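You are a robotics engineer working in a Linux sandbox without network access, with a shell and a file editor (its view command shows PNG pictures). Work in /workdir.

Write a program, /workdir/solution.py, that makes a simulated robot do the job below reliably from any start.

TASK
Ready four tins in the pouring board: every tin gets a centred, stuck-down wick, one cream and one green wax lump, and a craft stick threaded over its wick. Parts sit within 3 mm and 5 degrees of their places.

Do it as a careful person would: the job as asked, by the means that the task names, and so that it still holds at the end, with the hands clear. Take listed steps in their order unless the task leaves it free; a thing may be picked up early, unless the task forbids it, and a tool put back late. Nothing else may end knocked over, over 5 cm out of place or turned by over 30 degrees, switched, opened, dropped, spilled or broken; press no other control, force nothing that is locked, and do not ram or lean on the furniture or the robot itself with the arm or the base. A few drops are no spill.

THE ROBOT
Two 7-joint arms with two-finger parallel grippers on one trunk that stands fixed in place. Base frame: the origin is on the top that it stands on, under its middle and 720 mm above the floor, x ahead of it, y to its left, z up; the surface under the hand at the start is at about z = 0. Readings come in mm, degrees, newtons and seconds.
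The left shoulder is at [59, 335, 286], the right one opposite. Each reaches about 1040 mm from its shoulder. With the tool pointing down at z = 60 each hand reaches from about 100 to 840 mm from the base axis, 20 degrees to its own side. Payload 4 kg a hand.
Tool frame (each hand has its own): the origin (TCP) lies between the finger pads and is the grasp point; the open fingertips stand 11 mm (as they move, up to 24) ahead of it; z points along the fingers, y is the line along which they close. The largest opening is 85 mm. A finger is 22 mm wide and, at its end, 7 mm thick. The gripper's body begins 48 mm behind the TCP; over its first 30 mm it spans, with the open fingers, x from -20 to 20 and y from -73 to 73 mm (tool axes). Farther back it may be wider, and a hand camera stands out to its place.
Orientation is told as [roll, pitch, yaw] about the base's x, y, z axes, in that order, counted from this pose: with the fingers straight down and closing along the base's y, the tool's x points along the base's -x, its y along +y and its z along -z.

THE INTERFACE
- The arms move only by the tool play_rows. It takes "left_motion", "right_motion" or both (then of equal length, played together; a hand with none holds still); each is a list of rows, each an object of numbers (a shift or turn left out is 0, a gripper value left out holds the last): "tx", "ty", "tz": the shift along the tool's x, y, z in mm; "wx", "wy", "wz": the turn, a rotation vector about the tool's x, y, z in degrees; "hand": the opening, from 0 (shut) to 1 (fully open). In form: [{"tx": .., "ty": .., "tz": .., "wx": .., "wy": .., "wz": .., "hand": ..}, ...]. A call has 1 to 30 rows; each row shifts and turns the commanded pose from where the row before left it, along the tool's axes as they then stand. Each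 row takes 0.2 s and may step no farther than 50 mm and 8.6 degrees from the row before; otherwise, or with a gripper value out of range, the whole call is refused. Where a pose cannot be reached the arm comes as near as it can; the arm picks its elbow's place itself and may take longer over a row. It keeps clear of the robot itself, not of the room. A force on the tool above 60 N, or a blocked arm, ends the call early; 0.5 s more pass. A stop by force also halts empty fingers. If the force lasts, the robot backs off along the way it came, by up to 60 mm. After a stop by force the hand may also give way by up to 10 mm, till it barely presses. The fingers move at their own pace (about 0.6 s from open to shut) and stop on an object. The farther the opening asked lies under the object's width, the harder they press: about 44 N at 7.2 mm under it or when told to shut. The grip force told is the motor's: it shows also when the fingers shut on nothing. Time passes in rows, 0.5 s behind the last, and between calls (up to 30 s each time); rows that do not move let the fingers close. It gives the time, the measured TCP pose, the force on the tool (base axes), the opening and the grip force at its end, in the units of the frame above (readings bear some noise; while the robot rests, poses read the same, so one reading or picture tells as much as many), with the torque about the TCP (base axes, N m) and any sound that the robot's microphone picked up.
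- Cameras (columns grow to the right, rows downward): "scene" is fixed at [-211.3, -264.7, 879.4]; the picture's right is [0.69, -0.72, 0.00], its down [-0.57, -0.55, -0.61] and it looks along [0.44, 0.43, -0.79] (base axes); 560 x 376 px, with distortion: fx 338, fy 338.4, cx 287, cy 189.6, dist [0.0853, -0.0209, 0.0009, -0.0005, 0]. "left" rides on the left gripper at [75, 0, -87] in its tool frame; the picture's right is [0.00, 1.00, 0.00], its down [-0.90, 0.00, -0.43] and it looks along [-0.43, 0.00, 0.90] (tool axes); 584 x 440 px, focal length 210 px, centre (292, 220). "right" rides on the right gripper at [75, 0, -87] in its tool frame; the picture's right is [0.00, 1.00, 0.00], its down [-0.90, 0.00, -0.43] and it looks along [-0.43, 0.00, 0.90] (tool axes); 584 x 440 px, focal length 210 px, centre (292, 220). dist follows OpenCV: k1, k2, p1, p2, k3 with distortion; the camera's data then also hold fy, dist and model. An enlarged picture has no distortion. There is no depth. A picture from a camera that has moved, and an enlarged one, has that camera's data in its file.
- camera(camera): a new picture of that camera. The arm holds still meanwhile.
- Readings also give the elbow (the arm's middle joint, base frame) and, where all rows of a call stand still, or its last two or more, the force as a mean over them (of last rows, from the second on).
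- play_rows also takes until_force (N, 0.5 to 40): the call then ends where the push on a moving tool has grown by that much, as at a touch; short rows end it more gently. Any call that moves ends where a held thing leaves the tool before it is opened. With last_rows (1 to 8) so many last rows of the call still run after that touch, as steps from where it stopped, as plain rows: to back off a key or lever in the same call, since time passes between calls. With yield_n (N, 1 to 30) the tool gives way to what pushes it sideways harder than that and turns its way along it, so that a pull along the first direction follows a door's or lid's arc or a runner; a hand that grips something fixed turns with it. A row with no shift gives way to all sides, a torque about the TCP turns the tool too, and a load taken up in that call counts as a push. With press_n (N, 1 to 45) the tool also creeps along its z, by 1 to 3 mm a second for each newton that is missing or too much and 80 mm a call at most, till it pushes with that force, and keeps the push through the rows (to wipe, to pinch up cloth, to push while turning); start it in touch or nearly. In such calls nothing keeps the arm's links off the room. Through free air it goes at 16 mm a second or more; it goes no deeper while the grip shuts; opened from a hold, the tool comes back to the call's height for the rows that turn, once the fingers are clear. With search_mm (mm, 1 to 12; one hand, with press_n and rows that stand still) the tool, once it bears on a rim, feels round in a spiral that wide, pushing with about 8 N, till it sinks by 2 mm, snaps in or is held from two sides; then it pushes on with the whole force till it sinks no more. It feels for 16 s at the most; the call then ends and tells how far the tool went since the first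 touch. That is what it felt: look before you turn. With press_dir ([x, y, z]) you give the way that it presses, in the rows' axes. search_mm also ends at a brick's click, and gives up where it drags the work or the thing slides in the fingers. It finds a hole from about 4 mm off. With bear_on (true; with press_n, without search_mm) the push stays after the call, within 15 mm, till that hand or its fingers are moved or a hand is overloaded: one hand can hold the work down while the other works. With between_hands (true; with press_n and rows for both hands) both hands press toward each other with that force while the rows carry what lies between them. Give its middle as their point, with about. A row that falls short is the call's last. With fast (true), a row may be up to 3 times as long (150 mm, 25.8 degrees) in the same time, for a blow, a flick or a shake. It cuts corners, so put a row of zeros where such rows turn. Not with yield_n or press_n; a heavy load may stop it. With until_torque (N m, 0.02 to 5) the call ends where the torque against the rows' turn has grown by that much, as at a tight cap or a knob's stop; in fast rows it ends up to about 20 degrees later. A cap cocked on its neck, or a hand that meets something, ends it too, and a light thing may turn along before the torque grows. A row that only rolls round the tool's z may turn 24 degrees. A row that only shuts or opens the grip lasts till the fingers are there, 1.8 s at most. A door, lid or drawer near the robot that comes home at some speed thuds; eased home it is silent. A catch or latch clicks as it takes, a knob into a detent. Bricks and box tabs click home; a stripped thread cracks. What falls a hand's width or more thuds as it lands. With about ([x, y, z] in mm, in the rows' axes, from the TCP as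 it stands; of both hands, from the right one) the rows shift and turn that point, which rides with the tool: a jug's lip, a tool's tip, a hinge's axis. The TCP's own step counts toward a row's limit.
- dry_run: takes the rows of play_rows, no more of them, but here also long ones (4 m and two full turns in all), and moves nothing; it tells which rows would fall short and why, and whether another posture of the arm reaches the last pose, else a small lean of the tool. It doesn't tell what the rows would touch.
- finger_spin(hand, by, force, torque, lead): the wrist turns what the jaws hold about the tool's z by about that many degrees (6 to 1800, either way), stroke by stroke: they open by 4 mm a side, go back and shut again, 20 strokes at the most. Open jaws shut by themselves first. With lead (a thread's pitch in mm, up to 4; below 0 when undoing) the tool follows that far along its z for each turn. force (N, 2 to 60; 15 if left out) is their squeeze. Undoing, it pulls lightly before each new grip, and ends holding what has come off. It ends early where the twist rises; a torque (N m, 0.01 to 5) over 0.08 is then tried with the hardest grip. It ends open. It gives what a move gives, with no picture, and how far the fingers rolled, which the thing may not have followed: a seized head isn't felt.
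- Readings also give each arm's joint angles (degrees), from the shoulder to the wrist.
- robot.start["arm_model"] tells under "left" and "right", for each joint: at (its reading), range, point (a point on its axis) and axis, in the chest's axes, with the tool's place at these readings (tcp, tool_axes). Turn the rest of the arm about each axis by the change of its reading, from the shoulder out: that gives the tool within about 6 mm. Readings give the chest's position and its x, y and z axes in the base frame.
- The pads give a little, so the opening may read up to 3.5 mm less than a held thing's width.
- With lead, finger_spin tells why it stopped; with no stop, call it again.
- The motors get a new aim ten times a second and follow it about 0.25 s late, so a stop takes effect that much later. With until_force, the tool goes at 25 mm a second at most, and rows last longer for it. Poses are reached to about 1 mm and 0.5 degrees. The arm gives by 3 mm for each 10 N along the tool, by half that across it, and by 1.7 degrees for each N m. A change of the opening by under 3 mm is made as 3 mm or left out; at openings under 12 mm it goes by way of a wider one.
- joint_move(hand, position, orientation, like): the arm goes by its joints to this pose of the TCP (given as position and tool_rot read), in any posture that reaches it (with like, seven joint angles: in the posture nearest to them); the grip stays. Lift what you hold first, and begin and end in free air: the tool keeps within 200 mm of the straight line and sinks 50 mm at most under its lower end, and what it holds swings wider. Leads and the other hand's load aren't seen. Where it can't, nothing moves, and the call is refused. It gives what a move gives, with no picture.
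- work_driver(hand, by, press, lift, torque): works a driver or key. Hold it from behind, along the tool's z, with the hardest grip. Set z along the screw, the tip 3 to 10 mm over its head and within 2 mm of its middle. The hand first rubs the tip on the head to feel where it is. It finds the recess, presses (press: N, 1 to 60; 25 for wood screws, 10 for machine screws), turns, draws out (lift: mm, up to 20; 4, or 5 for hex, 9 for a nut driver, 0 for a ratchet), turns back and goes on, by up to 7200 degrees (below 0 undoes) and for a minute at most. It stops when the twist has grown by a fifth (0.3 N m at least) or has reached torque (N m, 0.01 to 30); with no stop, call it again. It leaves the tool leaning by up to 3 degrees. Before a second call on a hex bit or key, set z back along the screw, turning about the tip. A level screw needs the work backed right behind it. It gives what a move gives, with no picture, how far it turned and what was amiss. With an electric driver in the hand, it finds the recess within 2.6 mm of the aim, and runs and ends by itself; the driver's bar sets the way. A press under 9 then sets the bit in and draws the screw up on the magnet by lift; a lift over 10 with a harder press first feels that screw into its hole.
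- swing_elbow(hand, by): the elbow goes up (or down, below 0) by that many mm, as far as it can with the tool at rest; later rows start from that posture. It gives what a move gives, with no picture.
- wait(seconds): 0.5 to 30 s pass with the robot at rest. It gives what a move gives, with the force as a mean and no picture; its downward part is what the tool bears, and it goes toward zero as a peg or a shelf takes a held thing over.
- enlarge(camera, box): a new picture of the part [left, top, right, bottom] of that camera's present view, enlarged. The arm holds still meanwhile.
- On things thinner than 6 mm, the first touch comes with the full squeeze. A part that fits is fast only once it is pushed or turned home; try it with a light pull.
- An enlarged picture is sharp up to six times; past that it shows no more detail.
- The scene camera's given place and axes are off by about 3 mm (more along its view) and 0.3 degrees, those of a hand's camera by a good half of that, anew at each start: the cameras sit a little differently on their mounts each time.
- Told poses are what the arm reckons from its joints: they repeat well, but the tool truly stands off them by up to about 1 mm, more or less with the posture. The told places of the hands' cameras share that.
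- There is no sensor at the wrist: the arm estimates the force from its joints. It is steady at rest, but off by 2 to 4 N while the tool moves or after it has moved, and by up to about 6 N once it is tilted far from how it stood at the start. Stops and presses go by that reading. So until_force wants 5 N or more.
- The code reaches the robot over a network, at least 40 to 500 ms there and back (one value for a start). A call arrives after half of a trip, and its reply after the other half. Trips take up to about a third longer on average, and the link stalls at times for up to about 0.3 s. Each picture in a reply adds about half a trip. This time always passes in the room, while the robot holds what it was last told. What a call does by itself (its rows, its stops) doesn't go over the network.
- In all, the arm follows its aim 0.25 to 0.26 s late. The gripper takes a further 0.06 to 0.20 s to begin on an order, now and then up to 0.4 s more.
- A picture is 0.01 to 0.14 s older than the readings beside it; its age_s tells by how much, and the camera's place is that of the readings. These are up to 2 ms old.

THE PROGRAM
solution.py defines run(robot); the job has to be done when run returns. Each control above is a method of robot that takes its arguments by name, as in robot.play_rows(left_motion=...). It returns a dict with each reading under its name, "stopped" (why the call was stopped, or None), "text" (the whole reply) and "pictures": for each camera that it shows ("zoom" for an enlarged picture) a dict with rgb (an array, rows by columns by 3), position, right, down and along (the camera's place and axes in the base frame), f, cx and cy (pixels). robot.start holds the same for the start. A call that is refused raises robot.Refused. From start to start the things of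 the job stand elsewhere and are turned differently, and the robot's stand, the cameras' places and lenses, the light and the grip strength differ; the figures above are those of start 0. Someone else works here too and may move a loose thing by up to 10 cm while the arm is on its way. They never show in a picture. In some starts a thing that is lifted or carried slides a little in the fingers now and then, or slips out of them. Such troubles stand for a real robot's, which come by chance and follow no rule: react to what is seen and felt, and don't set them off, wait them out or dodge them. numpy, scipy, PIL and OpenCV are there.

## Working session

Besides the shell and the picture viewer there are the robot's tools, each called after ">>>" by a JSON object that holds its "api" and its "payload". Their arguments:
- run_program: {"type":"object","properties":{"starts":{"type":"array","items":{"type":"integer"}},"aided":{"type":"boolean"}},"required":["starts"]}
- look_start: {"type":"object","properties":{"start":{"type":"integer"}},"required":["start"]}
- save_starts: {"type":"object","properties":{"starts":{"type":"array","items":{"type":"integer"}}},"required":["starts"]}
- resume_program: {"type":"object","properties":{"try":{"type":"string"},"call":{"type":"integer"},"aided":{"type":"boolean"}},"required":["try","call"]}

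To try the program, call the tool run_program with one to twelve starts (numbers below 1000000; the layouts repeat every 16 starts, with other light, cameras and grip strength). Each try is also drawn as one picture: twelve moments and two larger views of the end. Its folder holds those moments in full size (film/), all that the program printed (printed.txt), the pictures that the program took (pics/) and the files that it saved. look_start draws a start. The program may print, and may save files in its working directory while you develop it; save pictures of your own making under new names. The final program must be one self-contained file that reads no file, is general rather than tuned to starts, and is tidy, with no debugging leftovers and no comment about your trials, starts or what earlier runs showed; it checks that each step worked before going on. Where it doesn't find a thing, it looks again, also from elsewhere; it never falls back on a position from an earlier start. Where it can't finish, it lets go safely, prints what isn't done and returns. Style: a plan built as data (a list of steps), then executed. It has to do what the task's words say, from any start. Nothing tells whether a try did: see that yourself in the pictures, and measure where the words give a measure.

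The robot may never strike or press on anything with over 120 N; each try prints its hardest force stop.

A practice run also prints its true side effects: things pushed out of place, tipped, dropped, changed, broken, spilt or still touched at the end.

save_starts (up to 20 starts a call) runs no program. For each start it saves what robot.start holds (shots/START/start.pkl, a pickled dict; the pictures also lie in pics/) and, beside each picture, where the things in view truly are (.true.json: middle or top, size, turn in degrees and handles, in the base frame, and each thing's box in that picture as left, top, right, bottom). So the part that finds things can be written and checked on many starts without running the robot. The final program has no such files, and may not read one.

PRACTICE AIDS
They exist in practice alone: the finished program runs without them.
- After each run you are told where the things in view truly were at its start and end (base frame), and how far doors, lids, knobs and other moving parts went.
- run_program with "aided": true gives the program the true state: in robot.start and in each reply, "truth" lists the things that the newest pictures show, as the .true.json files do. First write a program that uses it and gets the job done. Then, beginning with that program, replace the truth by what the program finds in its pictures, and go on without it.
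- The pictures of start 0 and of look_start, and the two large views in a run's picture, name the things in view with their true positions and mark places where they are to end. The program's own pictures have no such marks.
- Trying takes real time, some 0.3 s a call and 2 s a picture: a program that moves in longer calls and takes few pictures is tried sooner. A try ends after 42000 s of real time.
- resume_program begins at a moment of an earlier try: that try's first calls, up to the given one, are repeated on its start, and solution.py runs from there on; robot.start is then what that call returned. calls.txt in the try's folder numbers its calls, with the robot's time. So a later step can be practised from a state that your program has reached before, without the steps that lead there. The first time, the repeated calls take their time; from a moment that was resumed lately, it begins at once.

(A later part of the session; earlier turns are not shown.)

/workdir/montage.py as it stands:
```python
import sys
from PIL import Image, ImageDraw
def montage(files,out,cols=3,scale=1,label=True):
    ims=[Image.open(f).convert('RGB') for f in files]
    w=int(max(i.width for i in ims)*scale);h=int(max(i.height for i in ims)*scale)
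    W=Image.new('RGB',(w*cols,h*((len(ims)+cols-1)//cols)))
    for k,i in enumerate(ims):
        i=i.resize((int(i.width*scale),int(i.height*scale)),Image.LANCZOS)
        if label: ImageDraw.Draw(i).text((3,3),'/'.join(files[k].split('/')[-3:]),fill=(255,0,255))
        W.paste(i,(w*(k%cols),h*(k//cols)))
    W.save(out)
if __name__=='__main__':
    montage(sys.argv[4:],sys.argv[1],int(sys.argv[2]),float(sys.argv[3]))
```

View /workdir/pics/m.png

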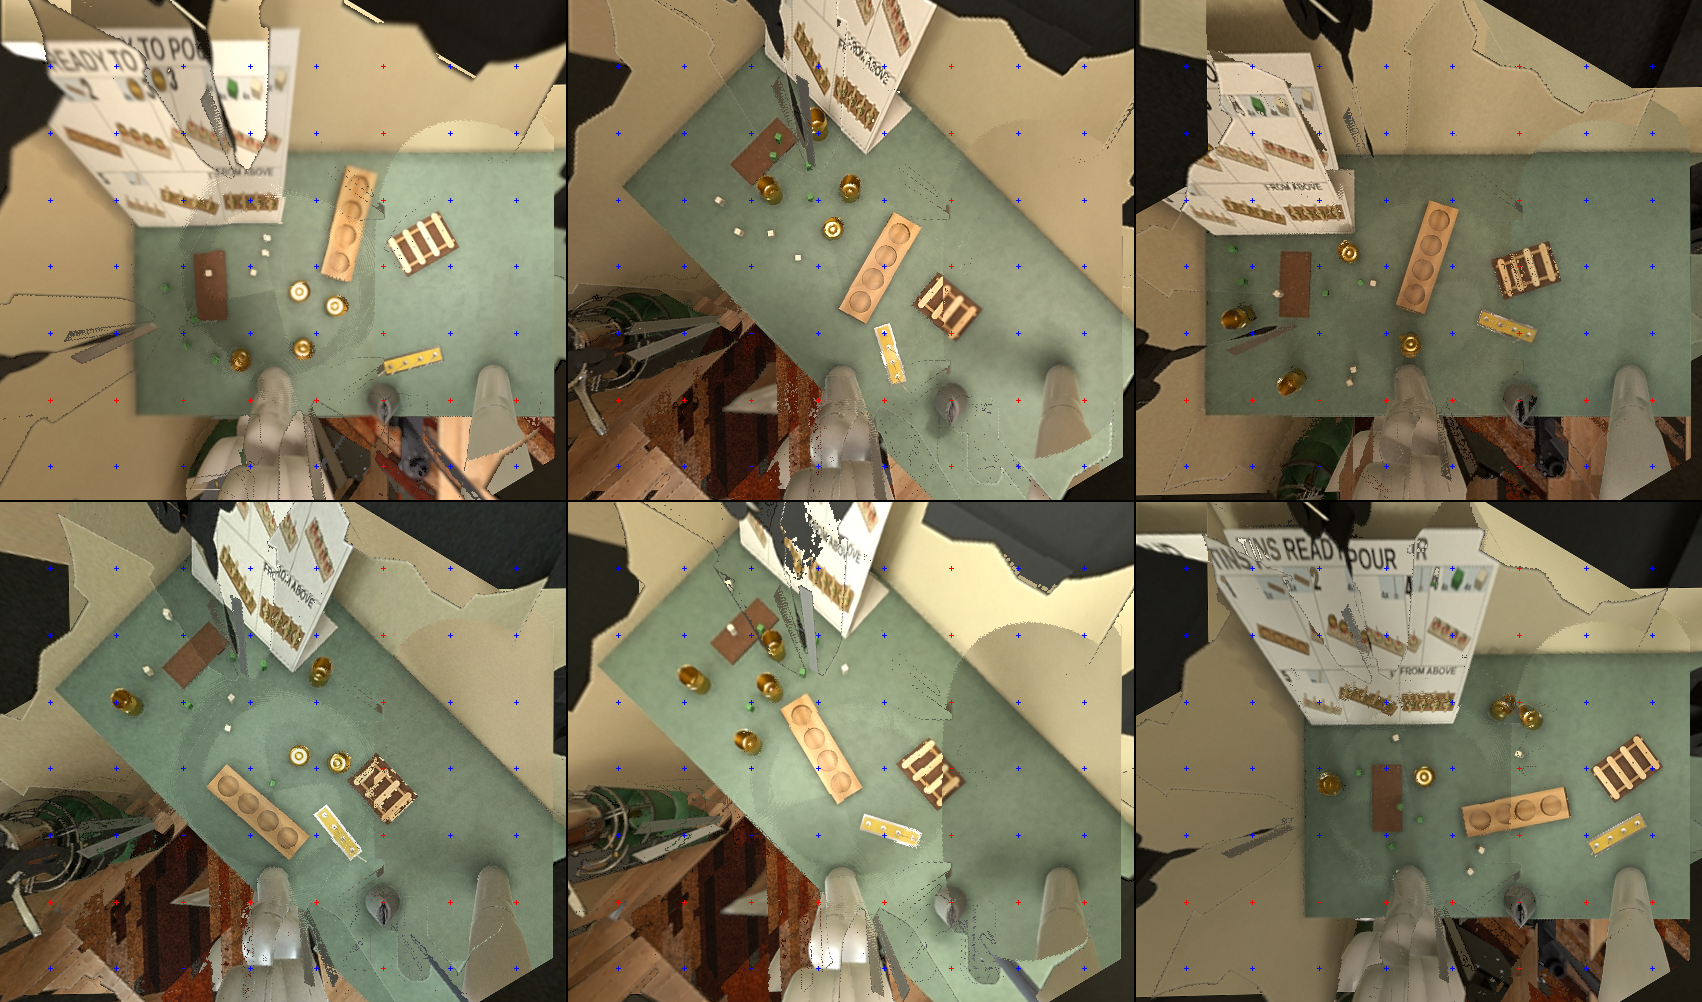

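```bash
cd /workdir && ls -la . dev runs | head -100 && cat dev/lib0.py dev/hdr.py dev/an.py
```

```text
.:
total 48
drwxr-xr-x  7 agent agent 4096 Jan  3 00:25 .
drwxr-xr-x 22 root  root  4096 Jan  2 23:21 ..
drwxr-xr-x  2 agent agent 4096 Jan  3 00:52 dev
-rw-r--r--  1 agent agent  656 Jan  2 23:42 montage.py
drwxr-xr-x  2 agent agent 4096 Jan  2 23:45 pics
drwxr-xr-x 25 agent agent 4096 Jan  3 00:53 runs
drwxr-xr-x 18 agent agent 4096 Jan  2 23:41 shots
-rw-r--r--  1 agent agent 5128 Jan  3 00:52 solution.py
drwxr-xr-x  3 agent agent 4096 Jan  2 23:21 start0
-rw-r--r--  1 agent agent  805 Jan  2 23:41 truth_table.py

dev:
total 72
drwxr-xr-x 2 agent agent 4096 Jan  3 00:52 .
drwxr-xr-x 7 agent agent 4096 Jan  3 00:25 ..
-rw-r--r-- 1 agent agent 1524 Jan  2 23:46 an.py
-rw-r--r-- 1 agent agent 1274 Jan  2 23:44 e1.py
-rw-r--r-- 1 agent agent  937 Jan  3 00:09 e10.py
-rw-r--r-- 1 agent agent 1753 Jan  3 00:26 e11.py
-rw-r--r-- 1 agent agent 1550 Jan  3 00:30 e12.py
-rw-r--r-- 1 agent agent  341 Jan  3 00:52 e13.py
-rw-r--r-- 1 agent agent  757 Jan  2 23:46 e2.py
-rw-r--r-- 1 agent agent 1279 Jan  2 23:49 e3.py
-rw-r--r-- 1 agent agent 1745 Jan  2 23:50 e4.py
-rw-r--r-- 1 agent agent 1666 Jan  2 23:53 e5.py
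-rw-r--r-- 1 agent agent  945 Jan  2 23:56 e6.py
-rw-r--r-- 1 agent agent  554 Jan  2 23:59 e7.py
-rw-r--r-- 1 agent agent  901 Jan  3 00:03 e8.py
-rw-r--r-- 1 agent agent 1086 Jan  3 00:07 e9.py
-rw-r--r-- 1 agent agent  700 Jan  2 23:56 hdr.py
-rw-r--r-- 1 agent agent 4087 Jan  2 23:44 lib0.py

runs:
total 100
drwxr-xr-x 25 agent agent 4096 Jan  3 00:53 .
drwxr-xr-x  7 agent agent 4096 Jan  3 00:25 ..
drwxr-xr-x  4 agent agent 4096 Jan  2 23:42 002_start1
drwxr-xr-x  3 agent agent 4096 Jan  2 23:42 003_start12
drwxr-xr-x  4 agent agent 4096 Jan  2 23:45 004_start4
drwxr-xr-x  4 agent agent 4096 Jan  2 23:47 005_start4
drwxr-xr-x  4 agent agent 4096 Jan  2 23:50 006_start4
drwxr-xr-x  4 agent agent 4096 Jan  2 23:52 007_start4
drwxr-xr-x  4 agent agent 4096 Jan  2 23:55 008_start4
drwxr-xr-x  4 agent agent 4096 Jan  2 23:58 009_start4
drwxr-xr-x  4 agent agent 4096 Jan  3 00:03 010_start4
drwxr-xr-x  4 agent agent 4096 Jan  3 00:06 011_start4
drwxr-xr-x  4 agent agent 4096 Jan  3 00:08 012_start4
drwxr-xr-x  4 agent agent 4096 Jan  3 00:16 013_start4
drwxr-xr-x  4 agent agent 4096 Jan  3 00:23 014_start4
drwxr-xr-x  4 agent agent 4096 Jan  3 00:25 015_start4
drwxr-xr-x  4 agent agent 4096 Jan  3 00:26 016_start4
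drwxr-xr-x  4 agent agent 4096 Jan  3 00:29 017_start4
drwxr-xr-x  4 agent agent 4096 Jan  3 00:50 018_start4
drwxr-xr-x  4 agent agent 4096 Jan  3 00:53 019_start0
drwxr-xr-x  4 agent agent 4096 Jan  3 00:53 019_start1
drwxr-xr-x  4 agent agent 4096 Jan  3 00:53 019_start13
drwxr-xr-x  4 agent agent 4096 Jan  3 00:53 019_start2
drwxr-xr-x  4 agent agent 4096 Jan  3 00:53 019_start5
drwxr-xr-x  4 agent agent 4096 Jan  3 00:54 019_start6
import numpy as np, cv2, pickle, time
from scipy.spatial.transform import Rotation as Rot
DOWN=np.diag([-1.,1.,-1.])
def rot(axis,deg): return Rot.from_rotvec(np.asarray(axis,float)*np.radians(deg)).as_matrix()
def rz(d): return rot([0,0,1],d)
def down(yaw=0,pitch=0,roll=0): return rz(yaw)@rot([0,1,0],pitch)@rot([1,0,0],roll)@DOWN
def rpy2R(a): return Rot.from_euler('xyz',a,degrees=True).as_matrix()@DOWN
def R2rpy(R): return Rot.from_matrix(R@DOWN).as_euler('xyz',degrees=True)
class Kin:
    def __init__(s,m,chest):
        s.at=np.array(m['at']);s.rng=np.array(m['range']);s.pt=np.array(m['point'])+chest
        s.ax=np.array(m['axis']);s.ax/=np.linalg.norm(s.ax,axis=1)[:,None]
        s.tcp=np.array(m['tcp'])+chest;s.R=Rot.from_matrix(np.array(m['tool_axes']).T).as_matrix()
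    def fk(s,q):
        Rs=Rot.from_rotvec(s.ax*np.radians(np.asarray(q)-s.at)[:,None]).as_matrix()
        R=np.eye(3);t=np.zeros(3);P=[];A=[]
        for i in range(7):
            P.append(R@s.pt[i]+t);A.append(R@s.ax[i])
            t=t+R@(s.pt[i]-Rs[i]@s.pt[i]);R=R@Rs[i]
        return R@s.tcp+t,R@s.R,np.array(P),np.array(A)
class X:
    def __init__(s,robot):
        s.r=robot;s.st=robot.start;s.log=[]
    def pose(s,h): return np.array(s.st[h+'_position']),rpy2R(s.st[h+'_tool_rot'])
    def go(s,h,p,R=None,hand=None,step=40,**kw):
        p0,R0=s.pose(h);p=np.array(p,float)
        if R is None:R=R0
        w=Rot.from_matrix(R0.T@R).as_rotvec(degrees=True)
        n=int(max(1,np.ceil(np.linalg.norm(p-p0)/step),np.ceil(np.linalg.norm(w)/8)))
        rows=[];Rc=R0
        for i in range(n):
            t=Rc.T@(p-p0)/n
            r=dict(zip(['tx','ty','tz','wx','wy','wz'],map(float,[*t,*(w/n)])))
            if hand is not None:r['hand']=hand/85
            rows.append(r);Rc=Rc@Rot.from_rotvec(w/n,degrees=True).as_matrix()
        for i in range(0,n,30):
            s.st=s.r.play_rows(**{h+'_motion':rows[i:i+30]},**kw)
            if s.st['stopped']:break
        s.rep(h,p,R,'go')
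    def rep(s,h,p,R,tag):
        p1,R1=s.pose(h)
        print(tag,h,np.round(p,1),'err',np.round(p1-p,1),np.round(Rot.from_matrix(R.T@R1).as_rotvec(degrees=True),1),'q',s.st[h+'_joint angles'],'F',s.st[h+'_contact_force'],'op',s.st[h+'_opening'],s.st[h+'_finger_force'],'t',s.st['time'],s.st['stopped'])
    def jm(s,h,p,R,like=None):
        kw={} if like is None else {'like':list(map(float,like))}
        try:
            s.st=s.r.joint_move(hand=h,position=list(map(float,p)),orientation=list(map(float,R2rpy(R))),**kw)
            s.rep(h,np.array(p),R,'jm')
        except s.r.Refused as e: print('refused',e)
    def grip(s,h,mm):
        s.st=s.r.play_rows(**{h+'_motion':[{'hand':mm/85}]})
        print('grip',mm,s.st[h+'_opening'],s.st[h+'_finger_force'],s.st[h+'_position'],s.st[h+'_contact_force'],s.st['stopped'])
    def pic(s,c,tag=''):
        r=s.r.camera(camera=c);p=r['pictures'][c];s.log.append((tag,c,p,{k:v for k,v in s.st.items() if k!='pictures'},r.get('truth')));return p
    def zoom(s,c,u,v,k,tag=''):
        w,h=(560,376) if c=='scene' else (584,440)
        u=np.clip(u,w/2/k,w-w/2/k);v=np.clip(v,h/2/k,h-h/2/k)
        r=s.r.enlarge(camera=c,box=[float(u-w/2/k),float(v-h/2/k),float(u+w/2/k),float(v+h/2/k)]);p=r['pictures']['zoom']
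        s.log.append((tag,c,p,{k:v for k,v in s.st.items() if k!='pictures'},r.get('truth')));return p
    def px(s,h,P):
        p,R=s.pose(h);d=R.T@(np.array(P,float)-p)-CAM
        z=d@ALONG;return 292+209.5*d[1]/z,220+209.5*(d@DN)/z
    def zoomat(s,h,P,k,tag=''): return s.zoom(h,*s.px(h,P),k,tag)
    def save(s): pickle.dump(s.log,open('log.pkl','wb'))
CAM=np.array([75,0,-87.]);ALONG=np.array([-.4312,0,.9022]);DN=np.array([-.9022,0,-.4312])
def campose(target,yaw,elev,dist,off=0):
    """camera at dist from target, seen from direction yaw+180 at elevation elev; target along tool z (+off)"""
    R=down(yaw,-(90-elev)+off)
    d=np.array([np.cos(np.radians(elev))*np.cos(np.radians(yaw)),np.cos(np.radians(elev))*np.sin(np.radians(yaw)),-np.sin(np.radians(elev))])
    c=np.array(target)-d*dist
    return c-R@CAM,R
def run(robot):
    x=X(robot);L='left';Rr='right'
    x.rep=lambda *a:None
    def rows(rs,q=False,**kw):
        x.st=robot.play_rows(left_motion=rs,**kw)
        if not q or x.st['stopped']: print(rs[0],len(rs),x.st['left_position'],x.st['left_contact_force'],x.st['left_opening'],(x.st['stopped'] or '')[28:70],[(k,v) for k,v in x.st.items() if not k.startswith(('left','right','chest','stopped','te','ti','tr','pic','head'))])
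    def tr(n,p):
        for t in x.st['truth']:
            if n in t['name'] and np.linalg.norm(np.array(t['centre'][:2])-p[:2])<35: print('   T',n,t['centre'],t['yaw'],t['tilt'],t['foot_top_z'])
    def J(p,y,pt=0): x.jm(L,p,down(y,pt),like=[20,30,0,100,0,50,-80])
import numpy as np, cv2, pickle
def proj(p,P):
    d=np.asarray(P,float)-p['position'];z=d@p['along']
    return np.stack([p['cx']+p['f']*(d@p['right'])/z-.5,p['cy']+p.get('fy',p['f'])*(d@p['down'])/z-.5],-1)
def ray(p,u,v):
    return p['along']+p['right']*(u+.5-p['cx'])/p['f']+p['down']*(v+.5-p['cy'])/p.get('fy',p['f'])
def back(p,u,v,z):
    d=ray(p,u,v);return p['position']+d*(z-p['position'][2])/d[2]
def ortho(p,c,ex,ey,w,h,s,grid=0):
    a=(np.arange(int(w*s))-(w*s-1)/2)/s;b=(np.arange(int(h*s))-(h*s-1)/2)/s
    P=np.asarray(c,float)+a[None,:,None]*np.asarray(ex)+b[:,None,None]*np.asarray(ey)
    uv=proj(p,P).astype(np.float32)
    im=cv2.remap(p['rgb'],uv[...,0],uv[...,1],cv2.INTER_CUBIC)
    if grid:
        for g in np.arange(-400,400,grid):
            for k in np.arange(-400,400,grid):
                if abs(g)<w/2 and abs(k)<h/2: cv2.drawMarker(im,(int((g+w/2)*s),int((k+h/2)*s)),(255,0,0) if g==0 or k==0 else (0,0,255),cv2.MARKER_CROSS,5)
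    return im
def top(p,c,yaw,w,h,s,grid=0):
    a=np.radians(yaw);return ortho(p,c,[np.cos(a),np.sin(a),0],[np.sin(a),-np.cos(a),0],w,h,s,grid)
def save(ims,f='/workdir/pics/m.png',W=1700):
    x=y=hh=0;pos=[]
    for i in ims:
        if x+i.shape[1]>W and x>0: x=0;y+=hh+2;hh=0
        pos.append((x,y));x+=i.shape[1]+2;hh=max(hh,i.shape[0])
    out=np.zeros((y+hh,max(p[0]+i.shape[1] for p,i in zip(pos,ims)),3),np.uint8)
    for (x,y),i in zip(pos,ims): out[y:y+i.shape[0],x:x+i.shape[1]]=i if i.ndim==3 else i[...,None]
    cv2.imwrite(f,out[...,::-1])
```

```bash
cd /workdir && cat truth_table.py && python3 truth_table.py | head -150; ls shots/0 shots/0/pics; cat shots/0/pics/*scene.true.json | head -60
```

```text
import json,pickle,glob,numpy as np
for s in range(16):
    d=pickle.load(open(f'shots/{s}/start.pkl','rb'))
    T={}
    for f in glob.glob(f'shots/{s}/pics/*.true.json'):
        for t in json.load(open(f))['things']:
            T[(t['name'],tuple(t.get('centre',t.get('top',[]))))]=t
    print('==',s,'L',d['left_position'],d['left_tool_rot'],d['left_joint angles'],'R',d['right_position'],d['right_tool_rot'],d['right_joint angles'],'cam',d['pictures']['scene']['position'],d['pictures']['scene']['f'],d['pictures']['left']['f'],d['pictures']['right']['f'], d['chest position'], d['arm_model']['left']['point'][0], d['arm_model']['right']['point'][0])
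    by={}
    for (n,c),t in sorted(T.items()): by.setdefault(n,[]).append((*map(int,c),int(t['yaw'])))
    for n,v in by.items(): print('   ',n,v)
== 0 L [499.4, 559.2, 240.4] [0.0, 0.0, 0.0] [-7.5, 30.3, 32.8, 82.3, -16.7, 72.2, -138.1] R [375.9, -17.0, 305.8] [0.0, 0.0, 0.0] [42.3, 19.2, -3.2, 83.3, 1.1, 77.5, 134.4] cam [-211.3 -264.7  879.4] 338.0 209.5 209.5 [-0.1, 0.0, 285.8] [60.0, 330.0, -128.3] [60.0, -330.0, -128.3]
    drilled craft stick [(431, -57, 15, -60), (455, -99, 15, -60), (479, -140, 15, -60)]
    green wax lump [(336, 650, 9, 132)]
    pouring board [(521, 112, 9, -15)]
    small gold tin [(166, 244, 20, 22), (287, 152, 20, -23), (328, 254, 20, -51)]
    soy wax lump [(375, 516, 15, -88), (377, 387, 9, -105), (434, 355, 9, -87), (479, 350, 9, -80)]
    sticky-footed wick [(101, -23, 37, 15), (113, -68, 37, 15), (125, -112, 37, 15), (136, -157, 37, 15)]
== 1 L [406.7, 421.3, 340.6] [-0.1, 0.0, 0.0] [22.5, 7.2, 43.3, 94.3, -5.1, 80.5, -158.6] R [376.8, 1.3, 248.4] [0.1, -0.1, -0.1] [46.3, 23.1, 0.4, 88.4, -0.2, 68.4, 134.0] cam [ 325.2  557.4 1197.7] 463.0 209.5 209.5 [-0.0, 0.2, 285.8] [60.0, 330.0, -128.3] [60.0, -330.0, -128.3]
    drilled craft stick [(263, -5, 15, -129), (294, 32, 15, -129), (324, 70, 15, -129)]
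    green wax lump [(600, 423, 9, -163), (713, 527, 15, 174), (766, 514, 15, -26)]
    pouring board [(393, 220, 9, -30)]
    small gold tin [(504, 354, 20, -48), (612, 534, 20, -9), (616, 307, 20, -87), (798, 403, 20, -14)]
    soy wax lump [(423, 455, 9, -88), (493, 536, 9, -170), (587, 687, 9, -123)]
    sticky-footed wick [(118, 179, 37, -72), (205, 208, 37, -72)]
== 2 L [413.8, 628.1, 282.9] [0.0, 0.0, 0.0] [-38.7, 22.2, 2.5, 83.0, -1.0, 74.8, -138.8] R [375.8, 19.5, 339.8] [0.0, 0.0, 0.0] [50.0, 22.0, 3.5, 72.9, -1.3, 85.2, 133.4] cam [-185.3  190.7  902.7] 377.2 209.5 209.5 [-0.0, -0.0, 285.7] [60.0, 330.0, -128.3] [60.0, -330.0, -128.3]
    drilled craft stick [(321, -16, 15, -136), (355, 17, 15, -136), (390, 50, 15, -136)]
    green wax lump [(355, 330, 9, -104), (584, 581, 9, -132), (702, 358, 9, 99)]
    pouring board [(272, 374, 9, 48)]
    small gold tin [(412, 140, 20, -169), (433, 253, 20, -30), (584, 748, 20, -122)]
    soy wax lump [(516, 461, 9, 77), (606, 453, 9, 139), (684, 698, 9, 23)]
    sticky-footed wick [(188, 122, 37, -51), (224, 151, 37, -51), (260, 180, 37, -51)]
== 3 L [432.2, 615.9, 294.9] [0.0, 0.0, 0.0] [-27.7, 22.8, 15.2, 80.5, -6.0, 77.5, -137.0] R [376.2, 3.9, 293.5] [0.1, -0.1, 0.1] [46.1, 21.4, -0.4, 82.3, 0.1, 76.2, 133.6] cam [-139.9 -339.1  918.5] 366.9 209.5 209.5 [0.0, -0.1, 285.9] [60.0, 330.0, -128.3] [60.0, -330.0, -128.3]
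    drilled craft stick [(332, -107, 15, -115), (352, -63, 15, -115), (372, -20, 15, -115)]
    green wax lump [(286, 296, 9, -4), (434, 345, 9, -66)]
    pouring board [(254, 109, 9, 174)]
    small gold tin [(30, 541, 20, -79), (371, 277, 20, -82), (376, 419, 20, -18), (400, 712, 20, -26)]
    soy wax lump [(211, 571, 15, -31), (466, 509, 9, 116), (474, 277, 9, -70)]
    sticky-footed wick [(139, 0, 37, 14), (151, -45, 37, 14), (162, -89, 37, 14)]
== 4 L [404.0, 474.8, 331.3] [0.0, 0.0, 0.0] [9.6, 9.6, 39.3, 93.3, -6.2, 79.3, -149.6] R [376.2, 7.3, 313.8] [0.0, 0.0, 0.1] [47.3, 21.3, 1.0, 78.7, -0.4, 80.0, 133.8] cam [-99.1  23.  807.8] 245.4 209.5 209.5 [-0.1, 0.0, 285.8] [60.0, 330.0, -128.3] [60.0, -330.0, -128.3]
    drilled craft stick [(422, -228, 15, -119), (445, -186, 15, -119), (469, -144, 15, -119)]
    green wax lump [(303, 642, 9, -104), (450, 311, 9, 58), (458, 446, 9, -68)]
    pouring board [(268, 118, 9, 30)]
    small gold tin [(271, 369, 20, 113), (427, 622, 20, -131), (461, 376, 20, 91)]
    soy wax lump [(154, 672, 9, -15), (376, 551, 15, -92), (501, 192, 9, 107)]
    sticky-footed wick [(240, -114, 37, 5), (244, -159, 37, 5), (247, -205, 37, 5)]
== 5 L [410.5, 526.2, 309.9] [0.0, 0.0, 0.1] [-4.0, 14.1, 32.8, 91.5, -7.8, 76.7, -142.2] R [371.8, 58.7, 290.0] [0.1, -0.1, 0.0] [51.7, 26.8, 1.0, 74.6, -0.4, 78.5, 129.3] cam [-300.1   30.5  674.6] 440.2 209.5 209.5 [-0.0, -0.0, 285.8] [60.0, 330.0, -128.3] [60.0, -330.0, -128.3]
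    drilled craft stick [(367, 43, 15, -138), (403, 75, 15, -138), (439, 107, 15, -138)]
    green wax lump [(575, 598, 9, -115), (681, 444, 9, 75), (803, 564, 15, -123)]
    pouring board [(456, 387, 9, 31)]
    small gold tin [(471, 594, 20, -48), (627, 533, 20, -112), (748, 525, 20, -33)]
    soy wax lump [(691, 321, 9, -59), (798, 645, 15, -51), (941, 661, 9, 117)]
    sticky-footed wick [(208, 164, 37, -17), (221, 208, 37, -17), (235, 251, 37, -17)]
== 6 L [448.7, 101.1, 284.8] [0.0, 0.0, 0.0] [9.2, 23.9, -31.7, 84.2, 12.7, 75.5, 138.1] R [421.1, -184.9, 323.6] [0.0, 0.0, 0.1] [-17.6, 18.0, -53.1, 89.6, 14.5, 79.7, 143.3] cam [ -480.5 -1074.4  1270.5] 496.7 209.5 209.5 [-0.1, -0.1, 285.9] [60.0, 330.0, -128.3] [60.0, -330.0, -128.3]
    drilled craft stick [(357, -262, 15, -53), (386, -301, 15, -53), (415, -339, 15, -53)]
    green wax lump [(168, 382, 9, 41), (249, 298, 9, -172), (286, 356, 15, 175)]
    pouring board [(270, 11, 9, -79)]
    small gold tin [(351, 556, 20, -33), (375, 284, 20, 117), (543, -42, 20, -69), (571, 60, 20, 164)]
    soy wax lump [(160, 120, 9, 53), (441, -7, 9, -113), (488, 370, 9, 19)]
    sticky-footed wick [(193, -271, 37, 29), (215, -312, 37, 29)]
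== 7 L [427.8, 458.5, 305.9] [0.0, 0.0, 0.0] [27.7, 17.5, 62.9, 94.8, -15.9, 77.4, -142.4] R [375.5, 22.5, 267.9] [0.0, 0.0, 0.0] [47.4, 24.2, -0.9, 82.8, 0.4, 73.0, 131.7] cam [-436.7   39.9  368.4] 496.7 209.5 209.5 [-0.1, -0.0, 285.9] [60.0, 330.0, -128.3] [60.0, -330.0, -128.3]
    drilled craft stick [(206, 74, 15, -140), (243, 105, 15, -140), (280, 136, 15, -140)]
    green wax lump [(529, 172, 9, -151), (643, 433, 9, -175), (699, 423, 9, -132)]
    pouring board [(514, 52, 9, -37)]
    small gold tin [(400, 418, 20, 170), (535, 363, 20, -139), (657, 239, 20, -72)]
    soy wax lump [(464, 347, 9, 37), (510, 479, 9, -49), (687, 488, 9, 38)]
    sticky-footed wick [(125, 226, 37, -59), (164, 250, 37, -59), (204, 274, 37, -59)]
== 8 L [386.1, 249.9, 342.2] [0.1, -0.1, -0.1] [-47.9, 32.4, -99.0, 94.9, 32.1, 90.6, 127.8] R [442.9, -122.3, 258.8] [-0.1, 0.0, -0.1] [3.1, 24.2, -36.9, 90.3, 15.2, 70.7, 137.3] cam [-237.1 -370.9  889.9] 386.9 209.5 209.5 [-0.0, 0.0, 285.7] [60.0, 330.0, -128.3] [60.0, -330.0, -128.3]
    drilled craft stick [(404, -228, 15, -92), (406, -180, 15, -92), (407, -132, 15, -92)]
    green wax lump [(276, 426, 9, 99), (346, 405, 9, 172), (485, 411, 9, -91)]
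    pouring board [(319, 97, 9, -95)]
    small gold tin [(155, 587, 20, -3), (199, 351, 20, -171), (452, 45, 20, -40)]
    soy wax lump [(76, 148, 9, -147), (420, 234, 9, -162), (547, 218, 9, -37)]
    sticky-footed wick [(174, -101, 37, 8), (180, -147, 37, 8), (187, -192, 37, 8)]
== 9 L [378.8, 499.7, 322.0] [0.0, 0.0, 0.0] [1.4, 7.7, 34.4, 96.6, -4.5, 77.1, -146.2] R [373.6, 37.1, 346.6] [-0.1, 0.1, 0.1] [52.4, 23.7, 5.1, 69.1, -2.1, 87.4, 132.4] cam [-106.6 -216.1  922. ] 468.0 209.5 209.5 [0.2, -0.1, 285.7] [60.0, 330.0, -128.3] [60.0, -330.0, -128.3]
    drilled craft stick [(420, -13, 15, -123), (446, 27, 15, -123), (471, 68, 15, -123)]
    green wax lump [(220, 433, 9, 83), (289, 614, 8, 172), (517, 452, 9, 2)]
    pouring board [(310, 293, 9, -90)]
    small gold tin [(118, 435, 20, 139), (371, 549, 20, -100), (413, 652, 20, 142)]
    soy wax lump [(273, 855, 9, 6), (413, 724, 9, -136), (446, 558, 9, -26)]
    sticky-footed wick [(203, 112, 37, 5), (207, 66, 37, 5), (210, 20, 37, 5)]
== 10 L [428.9, 492.9, 293.7] [0.0, 0.0, 0.0] [3.0, 15.2, 35.2, 93.7, -9.0, 74.0, -146.3] R [372.7, 48.7, 328.3] [0.1, 0.0, 0.1] [51.3, 24.9, 1.6, 70.4, -0.7, 84.6, 130.3] cam [ -87.4 -269.3  989.7] 305.7 209.5 209.5 [-0.0, -0.1, 285.6] [60.0, 330.0, -128.3] [60.0, -330.0, -128.3]
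    drilled craft stick [(366, -36, 15, -65), (387, -80, 15, -65), (408, -123, 15, -65)]
    green wax lump [(184, 404, 9, 80), (402, 745, 9, 91), (446, 356, 9, 85)]
    pouring board [(325, 199, 9, -86)]
    small gold tin [(40, 563, 20, -142), (355, 509, 20, 20), (475, 205, 20, 57)]
    soy wax lump [(197, 558, 9, 129), (201, 246, 9, -34), (457, 592, 9, -111)]
    sticky-footed wick [(151, -122, 37, -31), (174, -82, 37, -31), (198, -42, 37, -31)]
== 11 L [398.2, 370.3, 299.0] [0.0, -0.1, 0.0] [112.8, -45.4, 70.9, 103.7, 42.5, 93.4, 134.1] R [455.6, -63.9, 273.5] [0.0, 0.0, 0.0] [18.6, 26.6, -24.1, 80.7, 10.9, 75.0, 136.8] cam [-219.1 -227.5  993.2] 331.0 209.5 209.5 [-0.0, 0.0, 285.8] [60.0, 330.0, -128.3] [60.0, -330.0, -128.3]
    drilled craft stick [(396, -193, 15, -117), (418, -150, 15, -117), (440, -108, 15, -117)]
    green wax lump [(261, 448, 9, -167), (265, 326, 9, 25), (403, 298, 9, -173)]
    pouring board [(278, 37, 9, -5)]
    small gold tin [(49, 208, 20, -166), (281, 163, 20, -16), (287, 257, 20, 129)]
    soy wax lump [(176, 402, 9, 82), (382, 629, 9, -127)]
    sticky-footed wick [(147, -262, 37, -24), (166, -220, 37, -24), (185, -178, 37, -24), (204, -136, 37, -24)]
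== 12 L [454.5, 297.9, 302.2] [0.0, -0.1, 0.0] [-45.3, 38.4, -88.1, 91.3, 38.4, 87.8, 135.9] R [367.2, -82.7, 343.7] [0.0, -0.1, 0.0] [26.9, 12.1, -15.0, 86.5, 3.2, 81.8, 138.0] cam [-318.1 -354.8  701.6] 496.7 209.5 209.5 [0.0, -0.1, 285.7] [60.0, 330.0, -128.3] [60.0, -330.0, -128.3]
    drilled craft stick [(394, -174, 15, -110), (410, -129, 15, -110), (426, -83, 15, -110)]
    green wax lump [(409, 376, 9, -6), (428, 569, 11, 177), (463, 371, 9, -69)]
    pouring board [(400, 31, 9, -175)]
    small gold tin [(202, 357, 20, -98), (296, 352, 20, 143), (301, 234, 20, -128), (432, 196, 20, 159)]
    soy wax lump [(264, 421, 9, -77), (459, 528, 9, -168)]
    sticky-footed wick [(244, -185, 37, -11), (253, -140, 37, -11), (262, -95, 37, -11)]
== 13 L [484.1, 593.9, 286.1] [-0.1, 0.0, 0.0] [-13.0, 28.8, 31.9, 75.5, -15.0, 79.9, -135.6] R [376.6, 9.5, 273.3] [0.0, 0.0, -0.1] [46.5, 22.8, -0.5, 84.0, 0.2, 73.2, 132.9] cam [ -46.8 -300.4  845.8] 352.9 209.5 209.5 [-0.2, -0.0, 285.8] [60.0, 330.0, -128.3] [60.0, -330.0, -128.3]
    drilled craft stick [(367, 49, 15, -72), (381, 3, 15, -72), (396, -43, 15, -72)]
    green wax lump [(322, 579, 9, 88), (353, 475, 9, -51), (454, 854, 9, 22)]
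    pouring board [(427, 279, 9, -18)]
    small gold tin [(175, 326, 20, -52), (252, 826, 20, 4), (439, 506, 20, -20)]
    soy wax lump [(321, 713, 15, -128), (351, 438, 9, -13)]
    sticky-footed wick [(196, -27, 37, -20), (212, 16, 37, -20), (228, 59, 37, -20), (244, 102, 37, -20)]
== 14 L [428.2, 584.2, 328.2] [0.0, 0.0, 0.0] [-17.1, 19.5, 25.8, 80.2, -8.4, 82.2, -137.3] R [375.8, 24.5, 286.4] [0.0, 0.0, 0.0] [48.3, 23.7, 0.2, 80.1, -0.1, 76.2, 131.9] cam [-187.6  109.1  927.4] 349.0 209.5 209.5 [-0.0, -0.0, 286.0] [60.0, 330.0, -128.3] [60.0, -330.0, -128.3]
    drilled craft stick [(248, -26, 15, -149), (289, -2, 15, -149), (331, 23, 15, -149)]
    green wax lump [(581, 460, 9, 43), (613, 614, 9, -64), (742, 565, 15, 173)]
    pouring board [(503, 129, 9, -57)]
    small gold tin [(412, 409, 20, 137), (474, 539, 20, 120), (683, 431, 20, -147)]
    soy wax lump [(440, 609, 9, 99), (679, 161, 9, -81), (871, 556, 15, -76)]
    sticky-footed wick [(171, 180, 37, -65), (213, 200, 37, -65), (254, 219, 37, -65)]
== 15 L [421.0, 551.9, 288.2] [0.0, 0.0, 0.0] [-9.8, 17.9, 29.9, 90.6, -9.2, 74.0, -139.0] R [376.2, 10.1, 283.4] [0.0, 0.0, 0.0] [46.5, 22.5, -0.6, 82.6, 0.2, 75.0, 132.9] cam [ 424.8  981.  1022. ] 399.9 209.5 209.5 [0.2, 0.0, 286.0] [60.0, 330.0, -128.3] [60.0, -330.0, -128.3]
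    drilled craft stick [(258, -35, 15, -124), (285, 5, 15, -124), (312, 45, 15, -124)]
    green wax lump [(300, 483, 9, 70), (553, 368, 9, 48), (684, 405, 9, 154)]
    pouring board [(403, 174, 9, -55)]
    small gold tin [(261, 395, 20, -25), (506, 292, 20, -78), (653, 324, 20, -163)]
    soy wax lump [(731, 347, 9, 171), (843, 617, 9, -99), (863, 486, 9, 67)]
    sticky-footed wick [(144, 147, 37, -45), (176, 180, 37, -45), (209, 212, 37, -45)]
shots/0:
pics
start.pkl

shots/0/pics:
000_left.json
000_left.png
000_left.true.json
000_right.json
000_right.png
000_right.true.json
000_scene.json
000_scene.png
000_scene.true.json
{"time_s": 0.0, "things": [{"name": "pouring board", "centre": [521.0, 112.0, 9.0], "size": [320.0, 90.0, 17.0], "yaw": -15.0, "tilt": 0, "foot_top_z": [0.0, 17.0], "box": [309, 136, 400, 191]}, {"name": "sticky-footed wick", "centre": [101.0, -23.0, 37.0], "size": [15.0, 15.0, 67.0], "yaw": 15.0, "tilt": 0, "foot_top_z": [4.0, 71.0], "box": [300, 260, 305, 274]}, {"name": "soy wax lump", "centre": [375.0, 516.0, 15.0], "size": [16.0, 16.0, 17.0], "yaw": -88.0, "tilt": 0, "foot_top_z": [6.0, 23.0], "box": [242, 123, 247, 130]}, {"name": "green wax lump", "centre": [336.0, 650.0, 9.0], "size": [16.0, 16.0, 17.0], "yaw": 132.0, "tilt": 0, "foot_top_z": [0.0, 17.0], "box": [211, 113, 216, 120]}, {"name": "drilled craft stick", "centre": [431.0, -57.0, 15.0], "size": [18.0, 114.0, 2.0], "yaw": -60.0, "tilt": 0, "foot_top_z": [14.0, 16.0], "box": [378, 190, 386, 220]}, {"name": "small gold tin", "centre": [166.0, 244.0, 20.0], "size": [59.0, 59.0, 40.0], "yaw": 22.0, "tilt": 0, "foot_top_z": [0.0, 40.0], "box": [243, 188, 263, 210]}, {"name": "sticky-footed wick", "centre": [113.0, -68.0, 37.0], "size": [15.0, 15.0, 67.0], "yaw": 15.0, "tilt": 0, "foot_top_z":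 [4.0, 71.0], "box": [315, 268, 320, 282]}, {"name": "soy wax lump", "centre": [434.0, 355.0, 9.0], "size": [16.0, 16.0, 17.0], "yaw": -87.0, "tilt": 0, "foot_top_z": [0.0, 17.0], "box": [284, 137, 289, 145]}, {"name": "drilled craft stick", "centre": [455.0, -99.0, 15.0], "size": [18.0, 114.0, 2.0], "yaw": -60.0, "tilt": 0, "foot_top_z": [14.0, 16.0], "box": [394, 193, 403, 223]}, {"name": "small gold tin", "centre": [287.0, 152.0, 20.0], "size": [59.0, 59.0, 40.0], "yaw": -23.0, "tilt": 0, "foot_top_z": [0.0, 40.0], "box": [292, 182, 311, 204]}, {"name": "sticky-footed wick", "centre": [125.0, -112.0, 37.0], "size": [15.0, 15.0, 67.0], "yaw": 15.0, "tilt": 0, "foot_top_z": [4.0, 71.0], "box": [331, 276, 336, 290]}, {"name": "soy wax lump", "centre": [479.0, 350.0, 9.0], "size": [16.0, 16.0, 17.0], "yaw": -80.0, "tilt": 0, "foot_top_z": [0.0, 17.0], "box": [293, 132, 299, 139]}, {"name": "drilled craft stick", "centre": [479.0, -140.0, 15.0], "size": [18.0, 114.0, 2.0], "yaw": -60.0, "tilt": 0, "foot_top_z": [14.0, 16.0], "box": [411, 196, 418, 226]}, {"name": "small gold tin", "centre": [328.0, 254.0, 20.0], "size": [59.0, 59.0, 40.0], "yaw": -51.0, "tilt": 0, "foot_top_z": [0.0, 40.0], "box": [278, 159, 296, 179]}, {"name": "sticky-footed wick", "centre": [136.0, -157.0, 37.0], "size": [15.0, 15.0, 67.0], "yaw": 15.0, "tilt": 0, "foot_top_z": [4.0, 71.0], "box": [347, 285, 354, 299]}, {"name": "soy wax lump", "centre": [377.0, 387.0, 9.0], "size": [16.0, 16.0, 17.0], "yaw": -105.0, "tilt": 0, "foot_top_z": [0.0, 17.0], "box": [266, 141, 272, 148]}]}
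```

```bash
cd /workdir && ls runs/004_start4/pics runs/019_start0/pics runs/005_start4/pics | head -80; python3 montage.py pics/m.png 3 1 start0/pics/000_scene.png start0/pics/000_left.png start0/pics/000_right.png $(ls runs/019_start1/pics/*.png | tail -6)
```

```text
runs/004_start4/pics:
000_left.json
000_left.png
000_right.json
000_right.png
000_scene.json
000_scene.png
003_left.json
003_left.png
006_left.json
006_left.png
007_zoom.json
007_zoom.png
009_zoom.json
009_zoom.png
013_zoom.json
013_zoom.png
014_zoom.json
014_zoom.png
015_zoom.json
015_zoom.png
019_left.json
019_left.png
020_zoom.json
020_zoom.png
021_zoom.json
021_zoom.png
025_right.json
025_right.png
026_zoom.json
026_zoom.png
027_zoom.json
027_zoom.png
030_zoom.json
030_zoom.png
033_right.json
033_right.png
035_zoom.json
035_zoom.png
040_right.json
040_right.png
041_zoom.json
041_zoom.png
042_zoom.json
042_zoom.png

runs/005_start4/pics:
000_left.json
000_left.png
000_right.json
000_right.png
000_scene.json
000_scene.png
005_left.json
005_left.png
007_left.json
007_left.png
008_zoom.json
008_zoom.png
009_zoom.json
009_zoom.png
010_zoom.json
010_zoom.png
017_right.json
017_right.png
019_zoom.json
019_zoom.png
021_zoom.json
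021_zoom.png
024_zoom.json
024_zoom.png
026_zoom.json
026_zoom.png
029_zoom.json
029_zoom.png
031_zoom.json
031_zoom.png
033_zoom.json
033_zoom.png
036_zoom.json
```

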